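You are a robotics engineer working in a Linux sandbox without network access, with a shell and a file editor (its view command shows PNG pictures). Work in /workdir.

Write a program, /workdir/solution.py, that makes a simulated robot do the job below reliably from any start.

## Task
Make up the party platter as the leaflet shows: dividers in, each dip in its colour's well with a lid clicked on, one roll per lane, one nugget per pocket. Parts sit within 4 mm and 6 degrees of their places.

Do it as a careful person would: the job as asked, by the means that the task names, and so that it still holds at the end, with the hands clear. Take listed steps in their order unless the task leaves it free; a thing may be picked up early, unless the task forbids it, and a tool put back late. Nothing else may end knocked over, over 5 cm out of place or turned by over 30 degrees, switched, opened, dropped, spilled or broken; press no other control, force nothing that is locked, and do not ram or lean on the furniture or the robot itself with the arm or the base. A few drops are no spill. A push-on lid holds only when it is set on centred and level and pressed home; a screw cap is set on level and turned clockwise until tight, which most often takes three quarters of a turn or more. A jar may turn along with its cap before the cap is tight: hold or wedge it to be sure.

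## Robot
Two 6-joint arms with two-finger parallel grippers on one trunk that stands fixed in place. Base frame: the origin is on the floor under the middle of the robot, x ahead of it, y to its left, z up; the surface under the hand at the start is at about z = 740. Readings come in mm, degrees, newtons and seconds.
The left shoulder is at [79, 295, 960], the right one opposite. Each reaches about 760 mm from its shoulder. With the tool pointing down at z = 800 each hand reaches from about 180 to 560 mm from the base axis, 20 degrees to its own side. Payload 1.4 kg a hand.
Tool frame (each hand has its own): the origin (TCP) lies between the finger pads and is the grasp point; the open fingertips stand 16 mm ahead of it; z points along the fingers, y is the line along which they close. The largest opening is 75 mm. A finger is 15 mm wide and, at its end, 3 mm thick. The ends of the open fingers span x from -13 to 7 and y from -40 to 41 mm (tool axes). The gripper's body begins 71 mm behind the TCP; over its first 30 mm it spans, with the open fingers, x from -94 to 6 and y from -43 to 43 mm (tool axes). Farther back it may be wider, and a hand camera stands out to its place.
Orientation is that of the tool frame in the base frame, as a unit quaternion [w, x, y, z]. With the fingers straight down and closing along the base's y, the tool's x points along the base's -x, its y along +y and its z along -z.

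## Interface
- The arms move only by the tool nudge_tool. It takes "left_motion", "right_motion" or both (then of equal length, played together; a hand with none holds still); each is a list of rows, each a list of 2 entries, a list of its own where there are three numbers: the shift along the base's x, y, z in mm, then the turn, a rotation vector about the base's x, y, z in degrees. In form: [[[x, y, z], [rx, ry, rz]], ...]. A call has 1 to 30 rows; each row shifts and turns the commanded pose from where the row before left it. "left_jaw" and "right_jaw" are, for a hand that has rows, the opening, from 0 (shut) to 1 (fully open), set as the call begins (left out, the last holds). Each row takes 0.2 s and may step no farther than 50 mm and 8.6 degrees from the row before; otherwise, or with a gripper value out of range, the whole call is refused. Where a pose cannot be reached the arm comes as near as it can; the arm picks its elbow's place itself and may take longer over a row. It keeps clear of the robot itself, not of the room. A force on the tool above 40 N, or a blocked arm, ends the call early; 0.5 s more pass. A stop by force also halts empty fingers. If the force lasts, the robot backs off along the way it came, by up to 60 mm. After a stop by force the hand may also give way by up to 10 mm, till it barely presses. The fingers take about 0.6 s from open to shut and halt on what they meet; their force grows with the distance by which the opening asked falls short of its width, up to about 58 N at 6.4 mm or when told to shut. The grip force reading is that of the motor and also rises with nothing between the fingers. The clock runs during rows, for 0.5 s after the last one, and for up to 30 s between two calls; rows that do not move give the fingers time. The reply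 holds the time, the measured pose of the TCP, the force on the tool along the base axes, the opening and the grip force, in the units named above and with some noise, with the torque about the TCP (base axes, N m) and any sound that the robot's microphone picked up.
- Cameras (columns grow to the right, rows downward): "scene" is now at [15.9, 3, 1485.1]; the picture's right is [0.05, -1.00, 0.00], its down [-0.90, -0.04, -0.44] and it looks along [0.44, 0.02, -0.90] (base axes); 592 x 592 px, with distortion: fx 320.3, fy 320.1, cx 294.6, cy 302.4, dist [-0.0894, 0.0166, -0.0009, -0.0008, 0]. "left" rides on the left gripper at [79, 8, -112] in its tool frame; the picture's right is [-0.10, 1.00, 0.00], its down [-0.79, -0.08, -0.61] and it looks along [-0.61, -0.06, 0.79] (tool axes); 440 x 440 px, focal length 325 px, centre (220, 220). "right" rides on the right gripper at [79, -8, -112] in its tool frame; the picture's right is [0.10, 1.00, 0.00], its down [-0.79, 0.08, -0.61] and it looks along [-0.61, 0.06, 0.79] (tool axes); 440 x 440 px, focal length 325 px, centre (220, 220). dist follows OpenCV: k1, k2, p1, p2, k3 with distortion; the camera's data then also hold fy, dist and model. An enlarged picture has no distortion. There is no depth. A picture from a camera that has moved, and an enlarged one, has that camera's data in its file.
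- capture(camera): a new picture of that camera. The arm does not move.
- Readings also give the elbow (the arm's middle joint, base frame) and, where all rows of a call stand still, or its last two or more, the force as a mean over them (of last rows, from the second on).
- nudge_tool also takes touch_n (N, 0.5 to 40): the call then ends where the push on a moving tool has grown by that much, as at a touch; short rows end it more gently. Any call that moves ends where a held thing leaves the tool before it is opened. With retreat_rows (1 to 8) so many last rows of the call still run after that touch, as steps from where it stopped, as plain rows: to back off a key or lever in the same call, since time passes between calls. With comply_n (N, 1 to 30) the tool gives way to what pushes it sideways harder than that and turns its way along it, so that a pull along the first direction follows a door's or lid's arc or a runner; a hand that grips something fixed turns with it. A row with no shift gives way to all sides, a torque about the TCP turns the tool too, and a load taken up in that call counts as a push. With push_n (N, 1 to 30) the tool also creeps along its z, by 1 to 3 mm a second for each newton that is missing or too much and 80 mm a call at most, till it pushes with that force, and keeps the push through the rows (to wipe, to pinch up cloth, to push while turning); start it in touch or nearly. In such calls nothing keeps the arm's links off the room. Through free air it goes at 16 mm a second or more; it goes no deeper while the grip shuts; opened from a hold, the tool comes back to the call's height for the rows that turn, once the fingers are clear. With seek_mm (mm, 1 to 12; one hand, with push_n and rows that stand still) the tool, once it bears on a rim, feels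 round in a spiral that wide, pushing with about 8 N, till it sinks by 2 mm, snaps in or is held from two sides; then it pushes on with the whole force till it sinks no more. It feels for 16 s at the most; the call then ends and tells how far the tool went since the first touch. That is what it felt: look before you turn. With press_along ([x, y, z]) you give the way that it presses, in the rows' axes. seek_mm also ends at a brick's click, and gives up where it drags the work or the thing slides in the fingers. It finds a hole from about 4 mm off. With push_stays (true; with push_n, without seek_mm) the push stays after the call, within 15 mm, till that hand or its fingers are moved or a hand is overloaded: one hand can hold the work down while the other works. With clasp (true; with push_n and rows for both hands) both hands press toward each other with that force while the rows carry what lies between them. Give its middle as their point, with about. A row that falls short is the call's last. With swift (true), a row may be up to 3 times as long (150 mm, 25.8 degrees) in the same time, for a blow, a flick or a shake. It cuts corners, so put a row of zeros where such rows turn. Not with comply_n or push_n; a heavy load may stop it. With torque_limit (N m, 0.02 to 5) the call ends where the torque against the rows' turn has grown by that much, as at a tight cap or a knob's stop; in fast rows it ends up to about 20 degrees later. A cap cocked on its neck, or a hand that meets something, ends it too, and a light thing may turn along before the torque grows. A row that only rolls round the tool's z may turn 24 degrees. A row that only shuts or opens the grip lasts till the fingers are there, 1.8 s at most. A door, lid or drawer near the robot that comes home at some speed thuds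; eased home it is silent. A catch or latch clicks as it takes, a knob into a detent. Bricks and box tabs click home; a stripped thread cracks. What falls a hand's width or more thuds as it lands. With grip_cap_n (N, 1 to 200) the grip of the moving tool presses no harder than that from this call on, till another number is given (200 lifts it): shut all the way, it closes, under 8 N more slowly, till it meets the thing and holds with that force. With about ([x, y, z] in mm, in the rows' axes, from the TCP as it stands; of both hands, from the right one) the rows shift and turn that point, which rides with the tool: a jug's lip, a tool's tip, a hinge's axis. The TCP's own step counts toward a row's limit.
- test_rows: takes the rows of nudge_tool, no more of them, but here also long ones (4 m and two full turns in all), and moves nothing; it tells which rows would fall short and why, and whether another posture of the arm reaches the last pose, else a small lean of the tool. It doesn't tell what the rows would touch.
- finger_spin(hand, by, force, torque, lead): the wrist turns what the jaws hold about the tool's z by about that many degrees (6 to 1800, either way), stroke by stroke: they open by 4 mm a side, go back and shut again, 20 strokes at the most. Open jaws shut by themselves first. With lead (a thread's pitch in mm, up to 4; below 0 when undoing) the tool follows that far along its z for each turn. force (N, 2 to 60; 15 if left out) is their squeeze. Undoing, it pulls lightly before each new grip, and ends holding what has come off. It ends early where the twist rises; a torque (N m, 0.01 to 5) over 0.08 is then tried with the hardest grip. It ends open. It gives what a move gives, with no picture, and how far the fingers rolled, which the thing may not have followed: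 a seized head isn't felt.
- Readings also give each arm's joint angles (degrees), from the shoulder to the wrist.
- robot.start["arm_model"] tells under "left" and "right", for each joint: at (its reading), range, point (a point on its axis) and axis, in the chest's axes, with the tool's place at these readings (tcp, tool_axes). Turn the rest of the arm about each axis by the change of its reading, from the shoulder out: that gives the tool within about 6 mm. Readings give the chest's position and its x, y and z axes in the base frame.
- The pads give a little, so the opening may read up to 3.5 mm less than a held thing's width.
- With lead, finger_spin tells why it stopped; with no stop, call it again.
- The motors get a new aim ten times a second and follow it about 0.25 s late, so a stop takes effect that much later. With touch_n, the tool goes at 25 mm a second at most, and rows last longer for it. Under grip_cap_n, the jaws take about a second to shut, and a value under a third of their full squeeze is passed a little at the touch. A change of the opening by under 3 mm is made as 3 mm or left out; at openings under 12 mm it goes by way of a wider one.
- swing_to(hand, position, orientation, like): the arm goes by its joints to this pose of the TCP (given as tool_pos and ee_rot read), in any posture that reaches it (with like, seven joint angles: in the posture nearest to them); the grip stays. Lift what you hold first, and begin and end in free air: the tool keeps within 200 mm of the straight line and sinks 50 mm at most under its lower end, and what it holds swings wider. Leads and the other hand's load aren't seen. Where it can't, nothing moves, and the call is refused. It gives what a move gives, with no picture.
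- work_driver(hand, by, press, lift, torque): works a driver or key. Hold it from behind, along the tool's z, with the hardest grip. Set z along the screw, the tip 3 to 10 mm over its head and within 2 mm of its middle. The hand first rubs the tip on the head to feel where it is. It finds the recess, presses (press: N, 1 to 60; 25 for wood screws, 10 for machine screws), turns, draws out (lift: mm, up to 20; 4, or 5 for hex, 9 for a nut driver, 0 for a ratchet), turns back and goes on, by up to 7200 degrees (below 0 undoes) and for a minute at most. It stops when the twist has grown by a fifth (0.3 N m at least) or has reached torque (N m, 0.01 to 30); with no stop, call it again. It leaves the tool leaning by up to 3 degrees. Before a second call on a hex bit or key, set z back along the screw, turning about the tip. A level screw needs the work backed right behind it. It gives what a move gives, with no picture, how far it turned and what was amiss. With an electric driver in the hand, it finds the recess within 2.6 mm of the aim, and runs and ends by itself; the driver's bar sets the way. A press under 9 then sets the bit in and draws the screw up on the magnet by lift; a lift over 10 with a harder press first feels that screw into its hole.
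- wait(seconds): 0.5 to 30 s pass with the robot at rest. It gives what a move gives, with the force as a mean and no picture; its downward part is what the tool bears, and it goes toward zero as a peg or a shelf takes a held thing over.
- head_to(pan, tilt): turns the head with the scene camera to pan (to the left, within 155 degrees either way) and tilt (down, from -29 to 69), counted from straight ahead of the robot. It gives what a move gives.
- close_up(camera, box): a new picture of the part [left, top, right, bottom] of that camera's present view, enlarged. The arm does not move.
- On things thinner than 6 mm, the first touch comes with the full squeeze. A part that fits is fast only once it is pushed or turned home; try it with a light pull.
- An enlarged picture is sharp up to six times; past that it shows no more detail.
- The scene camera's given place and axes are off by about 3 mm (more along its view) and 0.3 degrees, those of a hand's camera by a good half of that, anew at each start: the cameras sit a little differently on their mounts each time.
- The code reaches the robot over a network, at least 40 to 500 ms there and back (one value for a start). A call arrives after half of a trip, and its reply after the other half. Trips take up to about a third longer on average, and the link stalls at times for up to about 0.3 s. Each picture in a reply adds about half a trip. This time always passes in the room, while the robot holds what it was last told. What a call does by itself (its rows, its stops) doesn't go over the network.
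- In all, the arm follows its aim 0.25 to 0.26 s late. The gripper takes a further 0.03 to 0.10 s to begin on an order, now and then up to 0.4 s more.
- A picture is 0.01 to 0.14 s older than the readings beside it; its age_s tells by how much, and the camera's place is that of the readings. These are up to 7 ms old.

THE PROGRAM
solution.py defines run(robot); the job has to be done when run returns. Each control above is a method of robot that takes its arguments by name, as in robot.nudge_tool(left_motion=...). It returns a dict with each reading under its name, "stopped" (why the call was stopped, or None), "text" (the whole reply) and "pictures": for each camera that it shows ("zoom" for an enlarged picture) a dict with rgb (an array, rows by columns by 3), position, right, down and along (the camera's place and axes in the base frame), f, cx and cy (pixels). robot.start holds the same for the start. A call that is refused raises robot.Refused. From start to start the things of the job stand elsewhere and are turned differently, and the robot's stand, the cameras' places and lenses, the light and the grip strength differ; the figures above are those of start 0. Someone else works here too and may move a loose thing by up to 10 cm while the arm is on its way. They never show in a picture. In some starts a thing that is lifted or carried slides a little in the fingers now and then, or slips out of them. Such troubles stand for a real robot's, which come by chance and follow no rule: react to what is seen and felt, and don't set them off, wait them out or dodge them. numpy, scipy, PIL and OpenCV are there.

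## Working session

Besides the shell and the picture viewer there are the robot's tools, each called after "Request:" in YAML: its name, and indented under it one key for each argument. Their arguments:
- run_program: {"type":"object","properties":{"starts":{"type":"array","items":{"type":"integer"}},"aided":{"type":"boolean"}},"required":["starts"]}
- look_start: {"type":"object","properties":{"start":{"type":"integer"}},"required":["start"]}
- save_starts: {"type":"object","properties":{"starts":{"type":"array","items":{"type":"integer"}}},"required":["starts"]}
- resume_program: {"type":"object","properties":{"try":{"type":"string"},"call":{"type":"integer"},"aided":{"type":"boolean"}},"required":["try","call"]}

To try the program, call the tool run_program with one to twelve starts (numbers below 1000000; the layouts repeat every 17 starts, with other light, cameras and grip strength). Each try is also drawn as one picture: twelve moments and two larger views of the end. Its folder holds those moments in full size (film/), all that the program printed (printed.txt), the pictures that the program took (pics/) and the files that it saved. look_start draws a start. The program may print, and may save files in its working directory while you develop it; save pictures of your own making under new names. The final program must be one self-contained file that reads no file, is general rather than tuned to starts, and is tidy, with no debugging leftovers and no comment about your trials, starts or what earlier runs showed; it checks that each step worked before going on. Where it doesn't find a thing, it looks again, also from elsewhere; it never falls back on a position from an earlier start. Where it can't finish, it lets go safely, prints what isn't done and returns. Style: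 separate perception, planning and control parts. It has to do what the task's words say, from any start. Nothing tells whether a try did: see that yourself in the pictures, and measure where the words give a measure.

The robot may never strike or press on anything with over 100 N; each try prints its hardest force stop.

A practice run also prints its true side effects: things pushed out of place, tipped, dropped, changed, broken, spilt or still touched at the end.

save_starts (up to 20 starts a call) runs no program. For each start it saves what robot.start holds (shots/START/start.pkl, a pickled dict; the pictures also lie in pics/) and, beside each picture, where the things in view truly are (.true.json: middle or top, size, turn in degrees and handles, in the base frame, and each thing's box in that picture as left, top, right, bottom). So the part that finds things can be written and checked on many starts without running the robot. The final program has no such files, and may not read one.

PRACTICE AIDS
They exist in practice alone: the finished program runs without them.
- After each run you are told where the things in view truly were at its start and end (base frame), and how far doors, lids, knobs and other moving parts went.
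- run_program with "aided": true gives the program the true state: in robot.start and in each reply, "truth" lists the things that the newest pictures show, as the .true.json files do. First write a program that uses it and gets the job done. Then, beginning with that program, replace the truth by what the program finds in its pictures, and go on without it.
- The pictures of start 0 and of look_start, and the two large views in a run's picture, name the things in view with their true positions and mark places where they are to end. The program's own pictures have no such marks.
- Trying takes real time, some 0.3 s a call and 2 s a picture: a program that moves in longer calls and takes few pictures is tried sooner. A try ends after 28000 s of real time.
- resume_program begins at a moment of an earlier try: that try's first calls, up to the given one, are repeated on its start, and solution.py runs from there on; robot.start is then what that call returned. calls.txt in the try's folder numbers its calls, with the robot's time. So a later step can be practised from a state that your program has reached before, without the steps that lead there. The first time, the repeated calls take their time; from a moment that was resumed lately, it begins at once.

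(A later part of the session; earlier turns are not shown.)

```bash
cd /workdir && cut -c1-230 runs/015_start8/out.txt | head -150
```

```text
#29 survey [2, 3, 3, 6, 6]
ready [2, 3, 3, 6, 6] platter [400.3  33.5  -0.1] offsets [ 4.0  0.3  0.9] [ 1.8 -0.1 -1.2]
#29 t59 MOVE r divider(394,-388)->(400,75) c0.0 y0 t15 l0 a-1 g4/19/14
  seen [-1.8  2.4  0.0  0.0 -0.5  0.5] (32, 32)
  down #39 8 miss [-0.9 -0.1 -0.8 -0.0  0.2 -0.0] lag [-0.3  0.1 -1.5]
  shut 3.1 53.7
  held #44 [ 0.0 -0.0  0.2 -0.1  0.2  0.0] ('divider', 14, 15) platter (193, 193) gap 3.1
  down #62 18 miss [ 4.4  3.5 10.3  0.2 -1.4  0.1] lag [-20.4 -13.9 -37.6]
  held #65 [ 1.2  0.7  0.7  0.1  0.2 -0.2] ('divider', 14, 15) platter (187, 187) gap 3.2
  down #73 8 miss [ 4.5  1.5 10.0  0.6 -1.2 -0.1] lag [ -5.3  -1.4 -21.1]
  held #76 [ 1.0  0.4 -0.4 -0.1 -0.2 -0.0] ('divider', 14, 16) platter (202, 202) gap 3.2
  down #89 13 miss [ 4.0  2.6 10.0  0.4 -1.4 -0.2] lag [ -7.2  -3.9 -21.7]
  held #92 [ 0.6 -0.1  0.5 -0.3  0.0 -0.4] ('divider', 15, 16) platter (196, 196) gap 3.2
  down #110 18 miss [ 4.5  3.4  9.8  0.7 -1.4 -0.1] lag [ -5.3  -3.1 -16.5]
#111 SETBACK the divider does not go in (32, 32)
  held #113 [-0.1 -0.5  0.5 -0.2 -0.2 -0.2] ('divider', 20, 22) platter (196, 196) gap 3.2
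  down #121 8 miss [ 3.2 -0.9  8.3  0.0 -0.6  0.0] lag [ -5.4   1.6 -21.6]
  held #123 [ 1.4  1.0  1.0  0.2  3.1  0.1] ('divider', 21, 22) platter (196, 196) gap 3.1
  down #141 18 miss [ 2.3 -0.4  4.2 -0.1 -0.4  0.1] lag [-0.7  0.6 -6.3]
  held #143 [ 1.1 -0.8  0.8 -0.1  2.1 -0.1] ('divider', 25, 25) platter (196, 196) gap 3.1
  down #151 8 miss [ 3.3 -0.3  5.2 -0.2 -0.8 -0.2] lag [ -5.1   1.9 -16.2]
  held #153 [-0.6  0.5  0.1  0.3  0.2  0.5] ('divider', 18, 18) platter (196, 196) gap 3.1
  down #171 18 miss [ 3.9 -1.0  5.9 -0.2 -0.7  0.2] lag [-3.4  3.1 -9.5]
#172 SETBACK the divider does not go in (32, 32)
  held #174 [-0.5 -0.3  0.4 -0.0 -0.1 -0.0] ('divider', 19, 19) platter (196, 196) gap 3.1
  down #192 18 miss [-0.3 -0.4 -0.2 -0.1  0.1 -0.1] lag [ 1.6  1.5 -1.5]
#198 survey [2, 3, 3, 6, 6]
#198 t280 MOVE r divider(379,-342)->(400,75) c0.4 y0 t25 l0 a-2 g4/19/14
  seen [ 7.6  2.3  0.0  0.0 -0.4  0.2] (34, 34)
  down #208 8 miss [ 0.4  0.7 -0.1  0.0 -0.2  0.1] lag [ 0.4  1.2 -1.8]
  shut 3.1 47.2
  held #213 [-0.5 -0.4  0.8 -0.0  0.1  0.1] ('divider', 9, 10) platter (157, 157) gap 3.1
  down #231 18 miss [ 5.0  3.6  9.7  0.4 -1.4 -0.1] lag [-20.2 -13.0 -37.7]
  held #234 [ 1.1  0.9  0.4 -0.1  0.1 -0.0] ('divider', 9, 9) platter (155, 155) gap 3.1
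  down #247 13 miss [ 4.9  4.2  9.9  0.7 -1.3 -0.1] lag [ -7.9  -5.8 -20.1]
  held #250 [ 0.3  0.1  0.7  0.1  0.1 -0.0] ('divider', 9, 9) platter (156, 156) gap 3.1
  down #263 13 miss [ 3.9  1.3  8.8  0.4 -1.1 -0.3] lag [ -4.2   0.2 -17.9]
  held #266 [ 0.1  0.4  0.7 -0.0  0.1 -0.1] ('divider', 10, 10) platter (156, 156) gap 3.1
  down #279 13 miss [ 3.8  1.0  7.8  0.2 -0.9 -0.2] lag [ -4.8   0.7 -14.3]
#280 SETBACK the divider does not go in (34, 34)
  held #282 [-0.1 -0.9  0.4 -0.4 -0.5 -0.8] ('divider', 21, 21) platter (156, 156) gap 3.1
  down #290 8 miss [ 3.9 -0.7  7.0 -0.4 -1.0 -0.1] lag [ -4.8   4.6 -15.6]
  held #292 [-0.8  0.9 -0.0  0.5  0.4  0.5] ('divider', 16, 16) platter (156, 156) gap 3.1
  down #300 8 miss [ 8.9 -1.0  5.5 -0.2 -2.5 -0.1] lag [ -9.7   5.3 -10.3]
  held #302 [-0.1 -0.1  0.2 -0.0 -0.0 -0.0] ('divider', 16, 16) platter (156, 156) gap 3.1
  down #310 8 miss [ 3.7 -1.1  7.6 -0.2 -0.8  0.1] lag [ -4.6   5.1 -11.3]
  held #312 [-0.3  0.1  0.0  0.1  0.1  0.0] ('divider', 16, 16) platter (156, 156) gap 3.1
  down #325 13 miss [-0.1  0.1  0.1 -0.1 -0.1 -0.0] lag [ 2.9  4.1 -0.3]
#331 survey [2, 3, 3, 6, 6]
#331 t453 MOVE r divider(394,-389)->(400,75) c0.2 y0 t20 l0 a-2 g4/19/14
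  seen [-1.8  3.5  0.0 -0.0 -0.3  0.5] (32, 32)
  down #341 8 miss [-0.4 -0.2  0.2 -0.0  0.2 -0.1] lag [ 1.3  6.1 -2.1]
  shut 3.1 54.4
  held #346 [-0.5 -1.1  0.8  0.1  0.0  0.1] ('divider', 9, 11) platter (178, 179) gap 3.1
  down #354 8 miss [ 9.2  2.2  9.1 -0.1 -2.6 -0.7] lag [-17.0   2.4 -39.5]
  held #357 [ 0.1  0.2  0.3  0.0  0.1 -0.0] ('divider', 9, 11) platter (174, 174) gap 3.1
  down #365 8 miss [ 5.3  1.3  9.8  0.3 -1.8 -0.3] lag [ -8.5   1.2 -23.1]
  held #368 [ 0.4  0.3  0.2  0.1  0.2 -0.0] ('divider', 12, 13) platter (174, 174) gap 3.1
  down #386 18 miss [ 4.6  1.5  9.7  0.1 -1.3 -0.5] lag [ -7.0   2.3 -21.2]
  held #389 [ 0.7  0.6 -0.0 -0.0 -0.0 -0.0] ('divider', 12, 13) platter (179, 180) gap 3.1
  down #397 8 miss [ 2.4  3.0 10.1  0.3 -1.2 -0.2] lag [ -6.9  -0.5 -19.8]
#398 SETBACK the divider does not go in (32, 32)
  held #400 [-0.3  0.6  0.1 -0.2 -0.4 -1.0] ('divider', 20, 21) platter (179, 180) gap 3.1
  down #418 18 miss [ 3.0 -0.1  8.8 -0.2 -0.7 -0.1] lag [ -3.4   4.8 -21.3]
  held #420 [-0.4 -0.1  0.5  0.3  0.2  0.4] ('divider', 18, 18) platter (179, 180) gap 3.1
  down #438 18 miss [ 1.9 -0.4  5.7 -0.0 -0.1  0.0] lag [ -0.3   3.9 -10.7]
  held #440 [-0.2  0.0  0.3  0.2  0.1  0.3] ('divider', 16, 16) platter (179, 180) gap 3.1
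  down #458 18 miss [ 0.4  0.3  1.6 -0.3 -0.6  0.4] lag [ 2.0  4.5 -2.7]
#464 survey [2, 3, 3, 6, 6]
#464 t632 MOVE r divider(392,-389)->(400,75) c0.1 y0 t10 l0 a-1 g4/19/14
  seen [-1.0  3.5  0.0  0.0 -0.4  0.5] (33, 33)
  down #474 8 miss [-0.8 -0.0 -0.1 -0.1 -0.1 -0.0] lag [ 1.1  5.2 -1.5]
  shut 3.1 53.8
  held #479 [-1.3 -0.2 -0.6  0.2  0.5 -0.2] ('divider', 19, 20) platter (204, 205) gap 3.1
  down #497 18 miss [-0.1 -0.3  0.8  0.1  0.0  0.3] lag [ 3.2  6.1 -1.8]
#501 look right [ 402.3   78.9  767.2] True
  put #502 (64, 64) [ 0.5  0.4 -2.6] [ 2.6  0.2]
#502 t687 MOVE r divider(390,-343)->(400,-9) c0.1 y0 t10 l0 a-1 g4/19/14
  seen [-1.1  0.7  0.0 -0.0 -0.9  0.4] (33, 33)
  down #512 8 miss [ 1.0 -0.6  0.2  0.0  0.1 -0.0] lag [ 0.8  3.3 -2.5]
  shut 3.1 54.2
  held #517 [-2.9 -0.6  0.4  0.2 -0.2  0.1] ('divider', 19, 19) platter (271, 271) gap 3.1
  down #525 8 miss [-0.6  0.3  0.7  0.0 -0.1  0.1] lag [ 2.2  4.4 -1.8]
#529 look right [399.5  -8.9 765.6] True
  put #530 (64, 64) [ 0.1  0.7 -2.6] [ 2.6  0.3]
#530 t34 MOVE l divider(400,-8)->(400,-9) c0.1 y0 t10 l0 a-1 g4/19/14
  seen [-0.0 -0.1  2.6  0.0 -0.3  0.1] (30, 30)
  down #541 8 miss [ 0.9 -0.5  1.8  0.0 -0.2  0.0] lag [-1.0  0.5 -4.4]
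  shut 3.1 53.7
  held #546 [ 0.5 -0.6 -0.5 -0.0 -0.0  0.0] ('divider', 17, 18) platter (217, 217) gap 3.1
  down #559 13 miss [ 0.3  0.4  0.7  0.1  0.1 -0.1] lag [ 0.2 -1.2 -2.9]
#563 look left [400.3  -8.8 765.7] True
  put #564 (56, 57) [ 0.9  0.1 -1.5] [ 1.7  0.1]
#564 t733 MOVE r dip(289,-189)->(478,32) c0.3 y-75 t-5 l0 a0 g50/66/60
  seen [-0.2  0.7 -0.5  0.4  0.7  0.1] (54, 60)
  down #574 7 miss [-0.6 -0.2  0.3 -0.3  0.1 -0.1] lag [ 1.5  4.1 -1.9]
  shut 49.8 9.7
  held #578 [-2.3  0.9 -1.2 -0.6  0.9  0.1] ('dip', 52, 54) platter (176, 184) gap 49.8
  down #585 7 miss [-0.8  0.8  0.3 -0.0 -0.2  0.2] lag [ 1.7  5.5  0.9]
  put #588 (57, 60) [-1.3 -0.3  1.1] [ 1.8  2.1]
#588 t819 MOVE r dip(479,-190)->(400,33) c0.0 y0 t0 l0 a0 g51/66/60
  seen [ 1.6  1.1  0.3 -1.0 -0.6  0.0] (60, 60)
  down #597 7 miss [-0.1  0.6 -0.7  0.3  0.1 -0.2] lag [ 1.5  3.7 -2.7]
  shut 49.8 10.5
  held #601 [ 0.9 -0.4 -0.5  0.6  2.4  0.0] ('dip', 30, 39) platter (171, 180) gap 49.8
  down #618 17 miss [ 0.6  0.2  1.3  0.1 -0.1 -0.2] lag [ 0.6  3.7 -2.7]
  put #621 (42, 60) [ 1.3  0.4  0.9] [ 1.6  2.4]
#621 t866 MOVE r dip(383,-188)->(322,33) c0.0 y0 t0 l0 a0 g51/66/60
  seen [ 2.4 -0.8  0.2  0.8 -0.7 -0.0] (59, 60)
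  down #630 7 miss [-1.4 -0.6 -1.7 -0.4  0.4 -0.0] lag [ 2.0  3.4 -1.8]
  shut 49.8 10.3
  held #634 [ 0.7  0.0 -0.8  0.3  2.5  0.1] ('dip', 38, 40) platter (156, 160) gap 49.8
  down #641 7 miss [ 1.2 -0.4  1.0  0.1 -0.1 -0.2] lag [ 0.6  6.4 -2.6]
  put #644 (51, 60) [ 1.0  0.5  0.7] [ 1.3  1.5]
#644 t898 MOVE r lid(289,-275)->(478,33) c0.5 y120 t0 l0 a0 g56/72/62
  seen [-0.5 -1.4  0.3 -0.5 -0.0  0.0] (119, 120)
  down #653 6 miss [ 1.9  0.4 -0.0  0.1 -0.3 -0.1] lag [ 1.1  3.5 -1.4]
  shut 56.4 11.1
  held #657 [ 0.5  0.3 -0.7 -1.4 -0.4  0.2] ('lid', 73, 101) platter (112, 118) gap 56.4
  down #663 6 miss [ 0.4  0.5  5.2 -0.2  0.1 -0.0] lag [ -1.2   4.4 -12.5]
  held #665 [ 0.0  0.3  0.3 -0.4  0.4  0.2] ('lid', 69, 101) platter (103, 113) gap 56.6
  down #671 6 miss [-0.5 -0.9  0.7  0.1  0.1  0.1] lag [ 2.8  5.5  0.1]
  put #674 (118, 120) [-0.3 -0.4  0.3] [ 0.6  0.5]
  down #682 6 miss [ 0.1 -0.1 -0.0 -0.0  0.1  0.0] lag [-0.6 -0.8 -2.9]
  push 14 False [ 0.1 -1.8 -4.6] [4.8, -1.5, 11.6]
  reply #684 {'heard': 'snap'}
  push 22 False [ 0.4 -0.0 -3.5] [-1.8, 3.4, 18.4]
  push 30 False [ 1.1 -1.1 -2.4] [0.7, 2.4, 28.2]
  down #700 11 miss [-0.9  0.1 -0.9  0.1 -0.0 -0.1] lag [ 0.4 -1.5  3.4]
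  push 14 False [-0.3 -1.0 -4.2] [8.0, -3.3, 10.1]
  push 22 False [ 0.2 -0.2 -2.7] [0.9, 1.4, 19.1]
  push 30 False [ 0.4 -0.2 -2.3] [-4.3, 5.3, 27.0]
  down #718 11 miss [-0.9  0.6 -1.7 -0.1  0.3  0.1] lag [ 1.5 -1.5  0.9]
  push 14 False [ 2.2 -3.0 -3.3] [7.1, -2.5, 10.8]
  push 22 False [-0.1 -0.2 -2.6] [-1.4, 2.4, 17.8]
  push 30 False [ 0.2 -0.2 -2.9] [-7.2, 6.2, 28.2]
  down #731 6 miss [-0.8  1.0 -1.4 -0.0 -0.0  0.0] lag [ 1.2 -1.5  1.5]
  push 14 False [ 0.1 -1.2 -3.9] [-3.5, 3.1, 8.1]
  push 22 False [ 0.5 -0.3 -3.1] [-2.6, 4.3, 20.0]
  push 30 False [ 0.4 -0.7 -2.0] [-6.7, 6.1, 27.8]
  down #744 6 miss [-1.1  0.7 -1.6 -0.0 -0.0  0.0] lag [ 0.9 -1.5  2.7]
  push 14 False [-0.8 -0.5 -3.7] [-3.1, 2.4, 8.6]
  push 22 False [ 0.4 -0.3 -2.6] [-1.7, 2.8, 19.1]
  push 30 False [ 0.5 -0.3 -2.4] [-6.8, 6.6, 26.8]
#748 t951 MOVE r lid(383,-277)->(400,33) c0.0 y0 t0 l0 a0 g57/72/66
  seen [ 1.5  3.4 -0.0  0.2 -0.1  0.0] (120, 120)
  down #759 6 miss [-0.4 -0.4  0.1  0.0  0.3  0.0] lag [ 2.1  4.4 -3.1]
  shut 57.1 8.2
  held #763 [-0.7  1.0 -0.8  0.3 -1.1 -0.1] ('lid', 65, 78) platter (131, 139) gap 57.1
  down #769 6 miss [-0.2  0.4 -0.5  0.0 -0.1 -0.0] lag [ 0.7  3.8  0.2]
```

View /workdir/runs/015_start8/film.png

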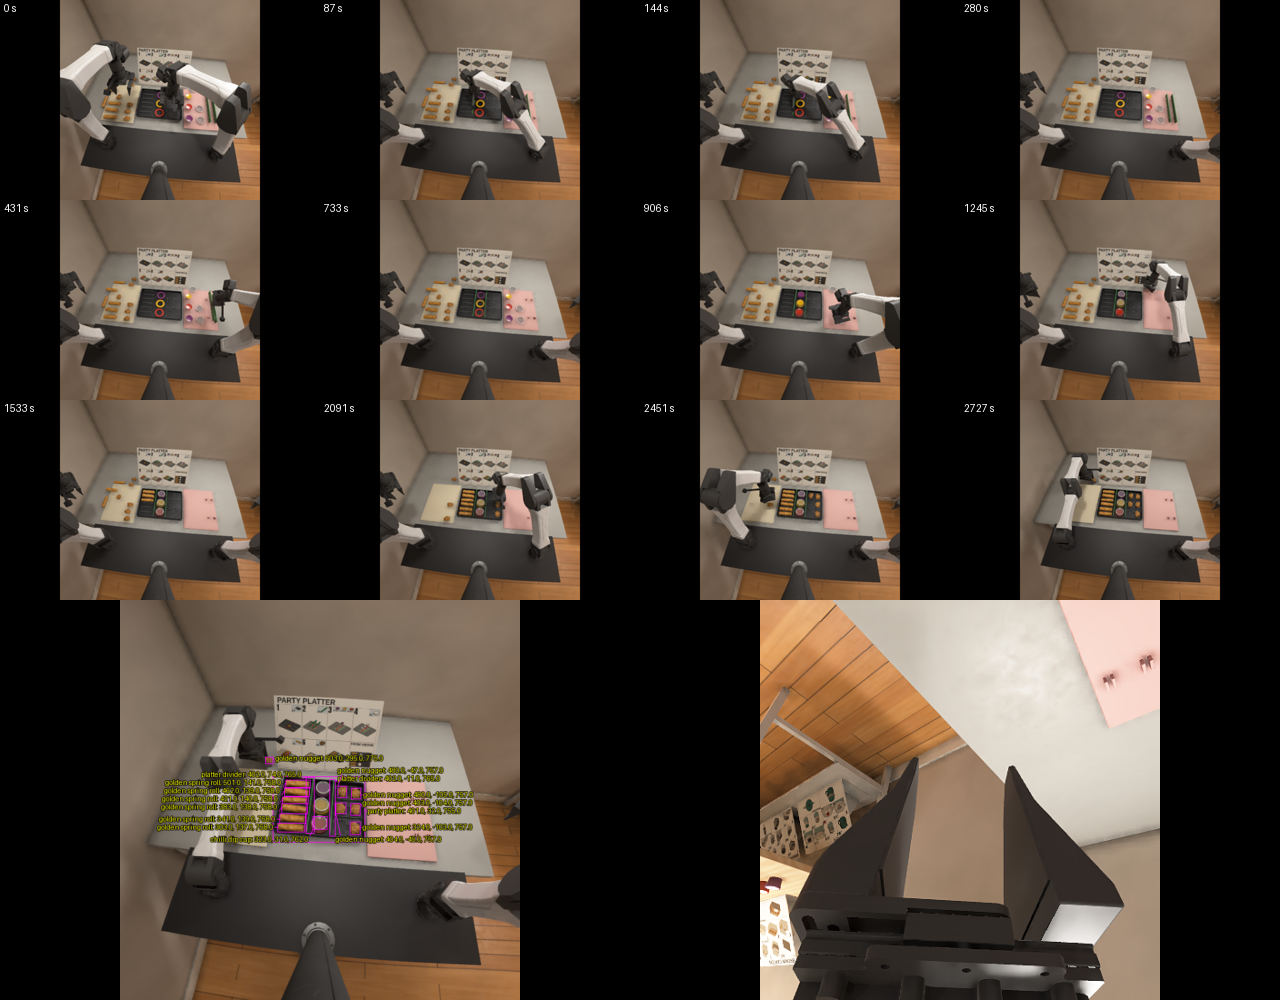

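```bash
cd /workdir && cut -c1-200 runs/015_start8/out.txt | tail -n +151 | grep -v -E "push|^  down .* [0-9]+ miss \[ ?-?[01]\.. +-?[01]\.. +-?[01]\.." | head -210
```

```text
  put #772 (120, 120) [-1.4 -0.6  0.7] [ 1.7  0.6]
  reply #782 {'heard': 'snap'}
  down #806 6 miss [-0.9  0.6 -2.3  0.1  0.1  0.0] lag [-0.5  0.1 -1.3]
#836 t1116 MOVE r lid(565,-232)->(322,33) c0.0 y75 t5 l0 a0 g56/72/66
  seen [-2.0  2.4 -0.3 -0.0  0.2  0.0] (112, 120)
  down #848 6 miss [ 2.0  1.0  1.7  0.2 -0.7  0.2] lag [ -2.5   3.5 -12.4]
  shut 57.6 7.7
  held #852 [-0.8  0.8 -0.3 -5.4  1.5  0.5] ('lid', 77, 102) platter (87, 89) gap 57.6
  down #858 6 miss [ 0.4  0.5  3.0  0.1 -0.3  0.0] lag [ 3.7  3.1 -7.9]
  put #861 (118, 120) [ 0.6 -0.4  0.8] [ 1.0  0.7]
  reply #871 {'heard': 'snap'}
#925 t1377 MOVE l roll(364,398)->(499,139) c0.5 y180 t0 l0 a0 g28/43/33
  seen [-0.2  3.5 -0.6  2.3 -1.0  0.3] (119, 122)
  shut 22.4 7.2
  held #942 [-1.2 -2.6 -0.2  0.1 -2.0  0.6] ('roll', 30, 52) platter (38, 46) gap 22.4
  put #952 (106, 123) [ 0.8  0.2  0.6] [ 1.0  0.9]
#952 t1419 MOVE l roll(307,406)->(459,139) c0.6 y0 t0 l0 a0 g28/43/33
  seen [-0.5  0.2  0.0 -2.5  0.6 -0.1] (110, 121)
  shut 22.8 6.3
  held #967 [ 0.7  0.1 -0.1  0.2  2.1 -3.3] ('roll', 38, 52) platter (48, 51) gap 22.8
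  down #974 7 miss [ 0.8 -0.7  2.5 -0.1 -0.4  0.0] lag [-2.6 -0.1 -3.2]
  put #977 (105, 121) [ 0.6  0.9  1.1] [ 1.5  2.8]
#977 t1462 MOVE l roll(250,401)->(420,139) c0.7 y180 t0 l0 a0 g28/43/33
  seen [-0.9  0.1  0.1  3.4  0.1 -0.7] (120, 121)
  shut 24.7 3.3
  held #992 [-1.2 -1.9  1.9  0.6 -8.7  1.5] ('roll', 46, 55) platter (57, 63) gap 24.8
  put #1002 (96, 124) [ 2.3  1.7  0.2] [ 2.8  2.7]
#1002 t1504 MOVE l roll(423,140)->(420,139) c3.4 y0 t0 l-6 a14 g28/37/33
  seen [-1.3  0.3  0.8  0.0  0.1 -0.4] (118, 127)
  shut 18.7 17.4
#1014 SETBACK the fingers missed the roll (118, 127)
#1019 survey [2, 3, 3, 6, 6]
#1019 t1533 MOVE l roll(492,466)->(381,139) c1.1 y0 t0 l0 a0 g28/43/33
  seen [ 2.7  2.3 -2.1 -0.6  1.5  0.3] (120, 122)
  shut 21.8 6.6
  held #1033 [-2.2  0.3  0.1  0.1 -1.1 -5.1] ('roll', 39, 46) platter (59, 60) gap 21.8
  down #1040 7 miss [ 2.0 -0.4  1.7 -0.1 -0.4  0.0] lag [-1.1 -1.5 -0.8]
  put #1043 (118, 122) [ 1.9 -0.2 -0.0] [ 1.9  3.3]
#1043 t1569 MOVE l roll(582,422)->(341,139) c2.4 y180 t-10 l0 a-2 g28/43/37
  seen [ 2.5  2.9 -0.4  0.7 -0.9 -0.4] (121, 125)
  down #1054 7 miss [ 0.9  0.8  3.9 -0.1 -0.2  0.0] lag [-0.0  1.1  1.0]
  shut 19.7 6.3
#1056 SETBACK the fingers missed the roll (121, 125)
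#1061 survey [2, 3, 3, 6, 6]
#1061 t1600 MOVE l roll(374,488)->(341,139) c2.7 y0 t10 l-6 a-2 g28/43/33
  seen [ 1.6  0.9 -0.2  0.6  0.1 -2.3] (111, 120)
  down #1071 7 miss [ 2.5  0.8  0.3  0.1 -0.1  0.2] lag [-1.9 -2.9 -3.0]
  shut 21.8 6.0
  held #1075 [ 1.5 -1.9  0.4 -0.2 -1.5 -1.3] ('roll', 29, 57) platter (62, 69) gap 21.8
  put #1085 (113, 121) [-0.4  0.7  1.3] [ 1.5  1.1]
#1085 t1636 MOVE l roll(580,422)->(302,139) c3.4 y180 t0 l0 a0 g28/43/33
  seen [ 4.5  4.1 -0.5  1.9 -0.2  2.0] (116, 124)
  shut 21.8 5.3
  held #1098 [-2.0 -0.3  2.4  1.0 -5.8 -0.7] ('roll', 37, 61) platter (38, 47) gap 21.8
  put #1113 (96, 123) [-0.1 -1.0  0.0] [ 1.0  1.2]
#1113 t1680 MOVE l nugget(429,380)->(478,-102) c2.7 y180 t30 l0 a0 g35/51/45
  seen [-1.4 -0.3 -0.0  0.0 -0.6 -1.2] (63, 65)
  shut 33.7 8.6
  held #1126 [ 2.5  1.2 -0.3  0.9 -0.4  1.2] ('nugget', 22, 25) platter (50, 62) gap 33.7
  put #1145 (56, 66) [ 1.3  0.7  1.1] [ 1.8  5.7]
#1145 t1273 MOVE r nugget(479,-102)->(478,-103) c1.7 y180 t0 l0 a0 g35/45/45
  seen [ 0.0 -1.9 -0.4  1.0  1.1 -5.8] (48, 69)
  shut 33.8 8.4
  held #1160 [ 0.3  2.3  0.2  1.1  1.2 -1.7] ('nugget', 43, 48) platter (64, 67) gap 33.8
  put #1174 (53, 69) [ 0.6  0.2  0.8] [ 1.1  3.6]
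#1174 t1737 MOVE l nugget(561,305)->(400,-103) c1.7 y0 t10 l0 a0 g35/51/45
  seen [ 1.0  0.4 -0.6  2.2  4.1  1.1] (63, 67)
  shut 34.2 7.7
  sight #1189 left False (44, 85) [ 0.0  0.0  0.0]
  sight #1190 scene False (34, 62) [ 0.0  0.0  0.0]
#1190 SETBACK the platter is not where it was (63, 67)
  held #1192 [ 0.4  0.3  0.6  0.7  0.0  0.8] ('nugget', 36, 42) platter (34, 62) gap 34.2
#1204 survey [2, 3, 3, 6, 6]
#1204 t1782 MOVE r nugget(477,-103)->(478,-103) c1.9 y180 t0 l0 a0 g35/45/45
  seen [ 1.5  0.7  0.8  0.0 -1.8 -3.6] (56, 69)
  shut 34.0 6.6
  held #1217 [ 0.9  1.8 -0.1  0.6  2.1  0.9] ('nugget', 43, 46) platter (67, 68) gap 34.0
  put #1226 (55, 69) [ 0.9  0.3  0.9] [ 1.3  4.0]
#1226 t1829 MOVE l nugget(307,276)->(400,-103) c1.9 y180 t10 l0 a0 g35/51/45
  seen [-0.8  2.5  0.2  0.6  0.1  0.7] (66, 68)
  shut 34.2 5.4
  sight #1240 left False (11, 81) [ 0.0  0.0  0.0]
  sight #1241 scene False (35, 64) [ 0.0  0.0  0.0]
#1241 SETBACK the platter is not where it was (66, 68)
  held #1243 [-0.7  0.3  0.1 -1.7  0.6  0.9] ('nugget', 46, 46) platter (35, 64) gap 34.2
#1255 survey [2, 3, 3, 6, 6]
#1255 t1915 MOVE l nugget(561,303)->(400,-103) c2.1 y0 t20 l0 a0 g35/51/45
  seen [ 2.0  1.0 -0.1  2.9  4.3  1.3] (61, 66)
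  down #1264 7 miss [-0.5  1.6 -2.7  0.1  0.4  0.0] lag [-3.0 -2.4 -2.3]
  shut 33.8 7.7
  held #1268 [ 2.2  0.8 -0.9  0.2 -3.9  0.4] ('nugget', 39, 40) platter (63, 78) gap 33.8
  down #1279 11 miss [ 0.3 -0.9  3.1 -0.1  0.1 -0.1] lag [-3.3 -0.2 -3.8]
  put #1282 (58, 67) [ 1.2  0.7  0.6] [ 1.6  5.6]
#1282 t1958 MOVE l nugget(309,276)->(322,-103) c1.6 y180 t0 l0 a0 g35/51/45
  seen [-0.4  3.7  0.2  0.3  0.2  0.3] (68, 68)
  shut 34.0 6.4
  held #1296 [ 1.7  1.9  0.0 -0.6  2.1  2.0] ('nugget', 31, 35) platter (71, 76) gap 34.0
  put #1305 (52, 69) [ 3.3 -0.7  0.7] [ 3.4  2.6]
#1305 t1870 MOVE r nugget(325,-104)->(322,-103) c1.9 y180 t-10 l0 a0 g35/45/45
  gone #1309 [('nugget', array([ 401.7, -102.8,  757.6]))]
  seen [ 0.0  0.2 -0.0 -0.8  0.7  3.2] (50, 69)
  shut 34.2 6.7
  held #1326 [ 2.9  1.3 -2.2 -0.8 -4.1  4.4] ('nugget', 43, 48) platter (63, 69) gap 34.2
  down #1332 6 miss [-1.1 -0.1  3.6  0.1  0.4  0.1] lag [ 3.5  3.4 -6.5]
  put #1335 (55, 69) [-0.1  1.8  0.7] [ 1.9  5.4]
#1335 t2040 MOVE r nugget(322,-101)->(322,-103) c1.9 y180 t-10 l0 a0 g35/45/45
  seen [ 0.0  0.1  0.0 -0.2 -0.3 -1.1] (54, 69)
  down #1344 7 miss [-2.0  0.1 -0.6 -0.1  0.3  0.3] lag [ 4.3  2.5 -3.7]
  shut 34.3 5.8
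  held #1348 [ 2.7  1.4 -1.9 -0.6 -3.2  5.9] ('nugget', 40, 47) platter (63, 67) gap 34.3
  down #1364 16 miss [-0.5 -0.4  2.6 -0.0  0.3  0.1] lag [ 2.0  3.8 -6.8]
  put #1367 (52, 69) [ 1.1  1.2  0.6] [ 1.8  7.3]
#1367 t2082 MOVE r nugget(400,-101)->(400,-103) c2.1 y0 t0 l0 a0 g35/45/45
  seen [ 1.2 -0.7  0.4 -0.1 -1.0 -7.0] (51, 68)
  shut 34.3 5.6
  held #1380 [ 0.7  2.6  0.3 -0.2  0.7 -1.8] ('nugget', 35, 38) platter (90, 96) gap 34.3
  put #1389 (46, 68) [ 0.4 -1.0  0.4] [ 1.1  2.9]
#1389 t2002 MOVE l nugget(249,271)->(478,-45) c2.4 y0 t20 l0 a0 g35/51/41
  seen [-0.5 -2.9  0.1 -1.1  0.1  1.6] (62, 65)
  shut 33.8 8.5
  held #1404 [ 2.1  1.8 -0.4 -1.2  2.5 -0.6] ('nugget', 25, 25) platter (75, 81) gap 33.7
  put #1413 (50, 66) [ 0.6 -1.7  0.5] [ 1.9  5.1]
#1413 t2156 MOVE l nugget(479,-47)->(478,-45) c2.7 y0 t20 l0 a0 g35/45/41
  seen [ 0.1 -0.2 -0.2 -0.3  0.4 -2.1] (47, 66)
  down #1433 17 miss [ 0.4  0.4  2.3 -0.2 -0.3  0.0] lag [-2.4  1.6 -5.3]
  shut 33.8 6.5
  held #1437 [ 2.1 -0.9 -1.0  0.5  3.0 -6.0] ('nugget', 25, 25) platter (76, 77) gap 33.8
  put #1446 (55, 66) [ 4.8 -0.7  0.4] [ 4.8  4.2]
#1446 t2116 MOVE r nugget(483,-46)->(478,-45) c2.4 y0 t10 l0 a0 g35/45/45
  seen [  -1.3    2.3   -0.3    7.0   -1.0 -173.4] (44, 68)
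#1449 t2211 MOVE r nugget(482,-44)->(478,-45) c3.9 y180 t10 l0 a0 g35/41/45
  seen [ -0.1  -2.7   0.3  -3.1  -0.3 166.5] (51, 67)
#1451 t2214 MOVE r nugget(482,-46)->(478,-45) c2.4 y0 t10 l0 a0 g35/45/45
  seen [ 0.0  2.5 -0.0 -0.6 -0.4 14.9] (56, 67)
  shut 34.9 2.9
  held #1465 [ 1.3  2.4 -0.6  0.2  0.8  3.4] ('nugget', 31, 39) platter (74, 84) gap 34.9
  put #1474 (49, 67) [ 1.4 -0.8  0.5] [ 1.7  8.0]
#1474 t2244 MOVE r nugget(403,-107)->(400,-104) c3.8 y0 t-10 l0 a0 g35/41/45
  seen [-2.4  1.9  0.3  0.2 -0.4  6.9] (44, 69)
  shut 34.7 7.7
  held #1487 [ 0.8  2.6  0.1 -0.3  2.7  3.1] ('nugget', 39, 43) platter (83, 91) gap 34.7
  put #1496 (44, 68) [ 1.5 -0.4  0.4] [ 1.6  3.3]
#1496 t2274 MOVE r nugget(480,-46)->(478,-46) c2.7 y0 t10 l0 a0 g35/45/41
  seen [-0.6  2.4 -0.0 -0.2  1.0 11.5] (50, 67)
  shut 34.2 6.9
  held #1510 [-0.0  2.1 -0.2 -0.3  0.4 -0.1] ('nugget', 27, 34) platter (75, 85) gap 34.2
  put #1529 (53, 67) [-1.0  0.2  0.3] [ 1.1  7.2]
#1529 t2205 MOVE l nugget(404,-106)->(400,-104) c2.4 y0 t20 l0 a0 g35/45/45
  seen [-2.6  1.5  0.4  0.4 -2.7  4.9] (51, 67)
  shut 34.3 6.5
  held #1544 [ 2.2 -0.4 -0.8  1.4 -2.0  1.0] ('nugget', 36, 39) platter (71, 79) gap 34.3
  down #1550 6 miss [-0.1 -1.5  4.6 -0.3 -0.3 -0.1] lag [-0.2  1.6 -2.2]
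  put #1553 (53, 67) [ 1.9  0.8  0.6] [ 2.2  3.9]
#1553 t2360 MOVE l nugget(478,-45)->(478,-46) c2.8 y180 t20 l0 a0 g35/45/41
  seen [ 0.2 -0.4  0.1 -0.5  1.5 -5.4] (51, 66)
  shut 34.7 7.3
  held #1566 [ 0.7  2.1  0.4 -0.5 -1.1 -1.0] ('nugget', 17, 26) platter (70, 74) gap 34.7
  put #1580 (54, 66) [-0.7 -2.0  0.5] [  2.1  11.6]
#1580 t2325 MOVE r nugget(478,-48)->(478,-46) c2.4 y0 t10 l0 a0 g35/45/45
  seen [-0.3  0.1  0.3 -1.4 -1.4 -3.0] (50, 68)
  shut 33.8 6.5
  held #1595 [ 0.9  1.7  0.0 -0.2  3.9 -7.2] ('nugget', 35, 38) platter (76, 86) gap 33.8
  put #1604 (48, 67) [ 0.1  0.0  0.4] [ 0.4  4.1]
#1604 t2403 MOVE l nugget(365,272)->(400,-46) c1.6 y180 t0 l0 a0 g35/51/45
  seen [-0.0 -2.4 -0.0 -0.3  0.0 -1.6] (67, 68)
  shut 33.8 7.1
  held #1620 [ 1.2  1.9 -1.1 -1.5  1.9  0.1] ('nugget', 33, 34) platter (105, 113) gap 33.8
  put #1629 (52, 69) [ 1.0  1.2  1.1] [ 1.9  3.8]
#1629 t2484 MOVE l nugget(634,298)->(322,-46) c4.4 y-165 t-10 l-7 a0 g37/52/46
#1631 SETBACK the nugget is not where it was (36, 68)
#1635 survey [2, 3, 3, 6, 6]
#1635 t2444 MOVE r nugget(323,-103)->(322,-104) c1.9 y180 t-10 l0 a0 g35/45/45
  seen [ 0.3  1.1  0.5 -0.1  0.6  0.4] (47, 69)
  shut 34.2 6.5
  held #1648 [ 2.9  1.3 -1.8 -0.8 -2.8  6.0] ('nugget', 40, 48) platter (67, 70) gap 34.2
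  down #1654 6 miss [-0.1  0.2  3.2 -0.1  0.2  0.1] lag [ 1.6  1.4 -6.0]
  put #1657 (51, 69) [ 1.4 -0.1  0.7] [ 1.6  1.9]
#1657 t2528 MOVE r nugget(403,-47)->(400,-46) c2.2 y180 t-10 l0 a0 g35/45/41
  seen [-1.9  2.6  0.7 -0.2 -0.7  3.5] (52, 70)
#1659 t2495 MOVE l nugget(401,-44)->(400,-46) c4.2 y15 t-10 l0 a0 g36/46/46
  seen [ 0.3 -2.4 -0.3 -0.4  1.8  2.1] (52, 69)
  shut 36.7 4.6
  held #1674 [ 0.3  0.8 -1.5  1.6 -2.1  3.2] ('nugget', 43, 50) platter (101, 119) gap 36.7
  down #1685 11 miss [ 0.4 -1.1  2.5 -0.1 -0.1  0.2] lag [-2.0  1.9 -3.2]
  put #1688 (50, 69) [ 1.7 -1.5  0.5] [ 2.3  4.6]
#1688 t2582 MOVE l nugget(402,-47)->(400,-46) c3.0 y180 t0 l0 a0 g35/45/45
  seen [-0.1  1.6  0.4  0.5 -3.9 -2.6] (50, 69)
  shut 34.5 3.9
  held #1702 [ 1.9  1.8 -0.2 -0.7  3.1  2.9] ('nugget', 37, 38) platter (111, 118) gap 34.5
  put #1711 (48, 69) [ 3.1 -0.3  0.7] [ 3.1  4.3]
#1711 t2618 MOVE l nugget(632,296)->(322,-46) c4.0 y180 t10 l-7 a0 g36/51/41
#1713 SETBACK the nugget is not where it was (4, 49)
#1717 survey [2, 3, 3, 6, 6]
#1717 t2629 MOVE l nugget(402,-46)->(400,-46) c3.4 y180 t0 l0 a0 g35/45/45
  seen [  0.6  -1.8   0.5  -1.1  -0.1 -10.5] (49, 69)
  shut 34.3 5.0
  held #1730 [ 2.2  1.1 -0.7 -0.3  4.1 -3.1] ('nugget', 33, 36) platter (113, 121) gap 34.3
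  put #1739 (52, 69) [ 4.0  0.4  0.8] [ 4.1  3.3]
#1739 t2663 MOVE l nugget(404,-45)->(400,-46) c2.7 y180 t0 l0 a0 g35/45/45
  seen [ 0.1 -1.6 -0.1 -0.8 -0.2 -5.3] (53, 69)
  shut 33.8 7.6
  held #1754 [ 2.7  0.7 -1.3 -0.7  4.0 -4.1] ('nugget', 35, 36) platter (113, 117) gap 33.8
  put #1763 (49, 69) [ 2.4  1.6  0.8] [ 3.0  3.4]
#1763 t2694 MOVE l nugget(632,296)->(322,-46) c4.0 y-165 t0 l-7 a0 g37/52/46
#1765 SETBACK the nugget is not where it was (10, 49)
#1769 survey [2, 3, 3, 6, 6]
#1769 t2704 MOVE l nugget(632,296)->(322,-46) c3.7 y-165 t0 l-7 a0 g37/52/46
  seen [ 3.8  0.6  0.1 -0.0  0.7  0.2] (52, 53)
  down #1778 7 miss [-2.2 -1.1 -2.4  0.0  0.7 -0.4] lag [-3.1  0.7  0.4]
  shut 34.5 7.7
```

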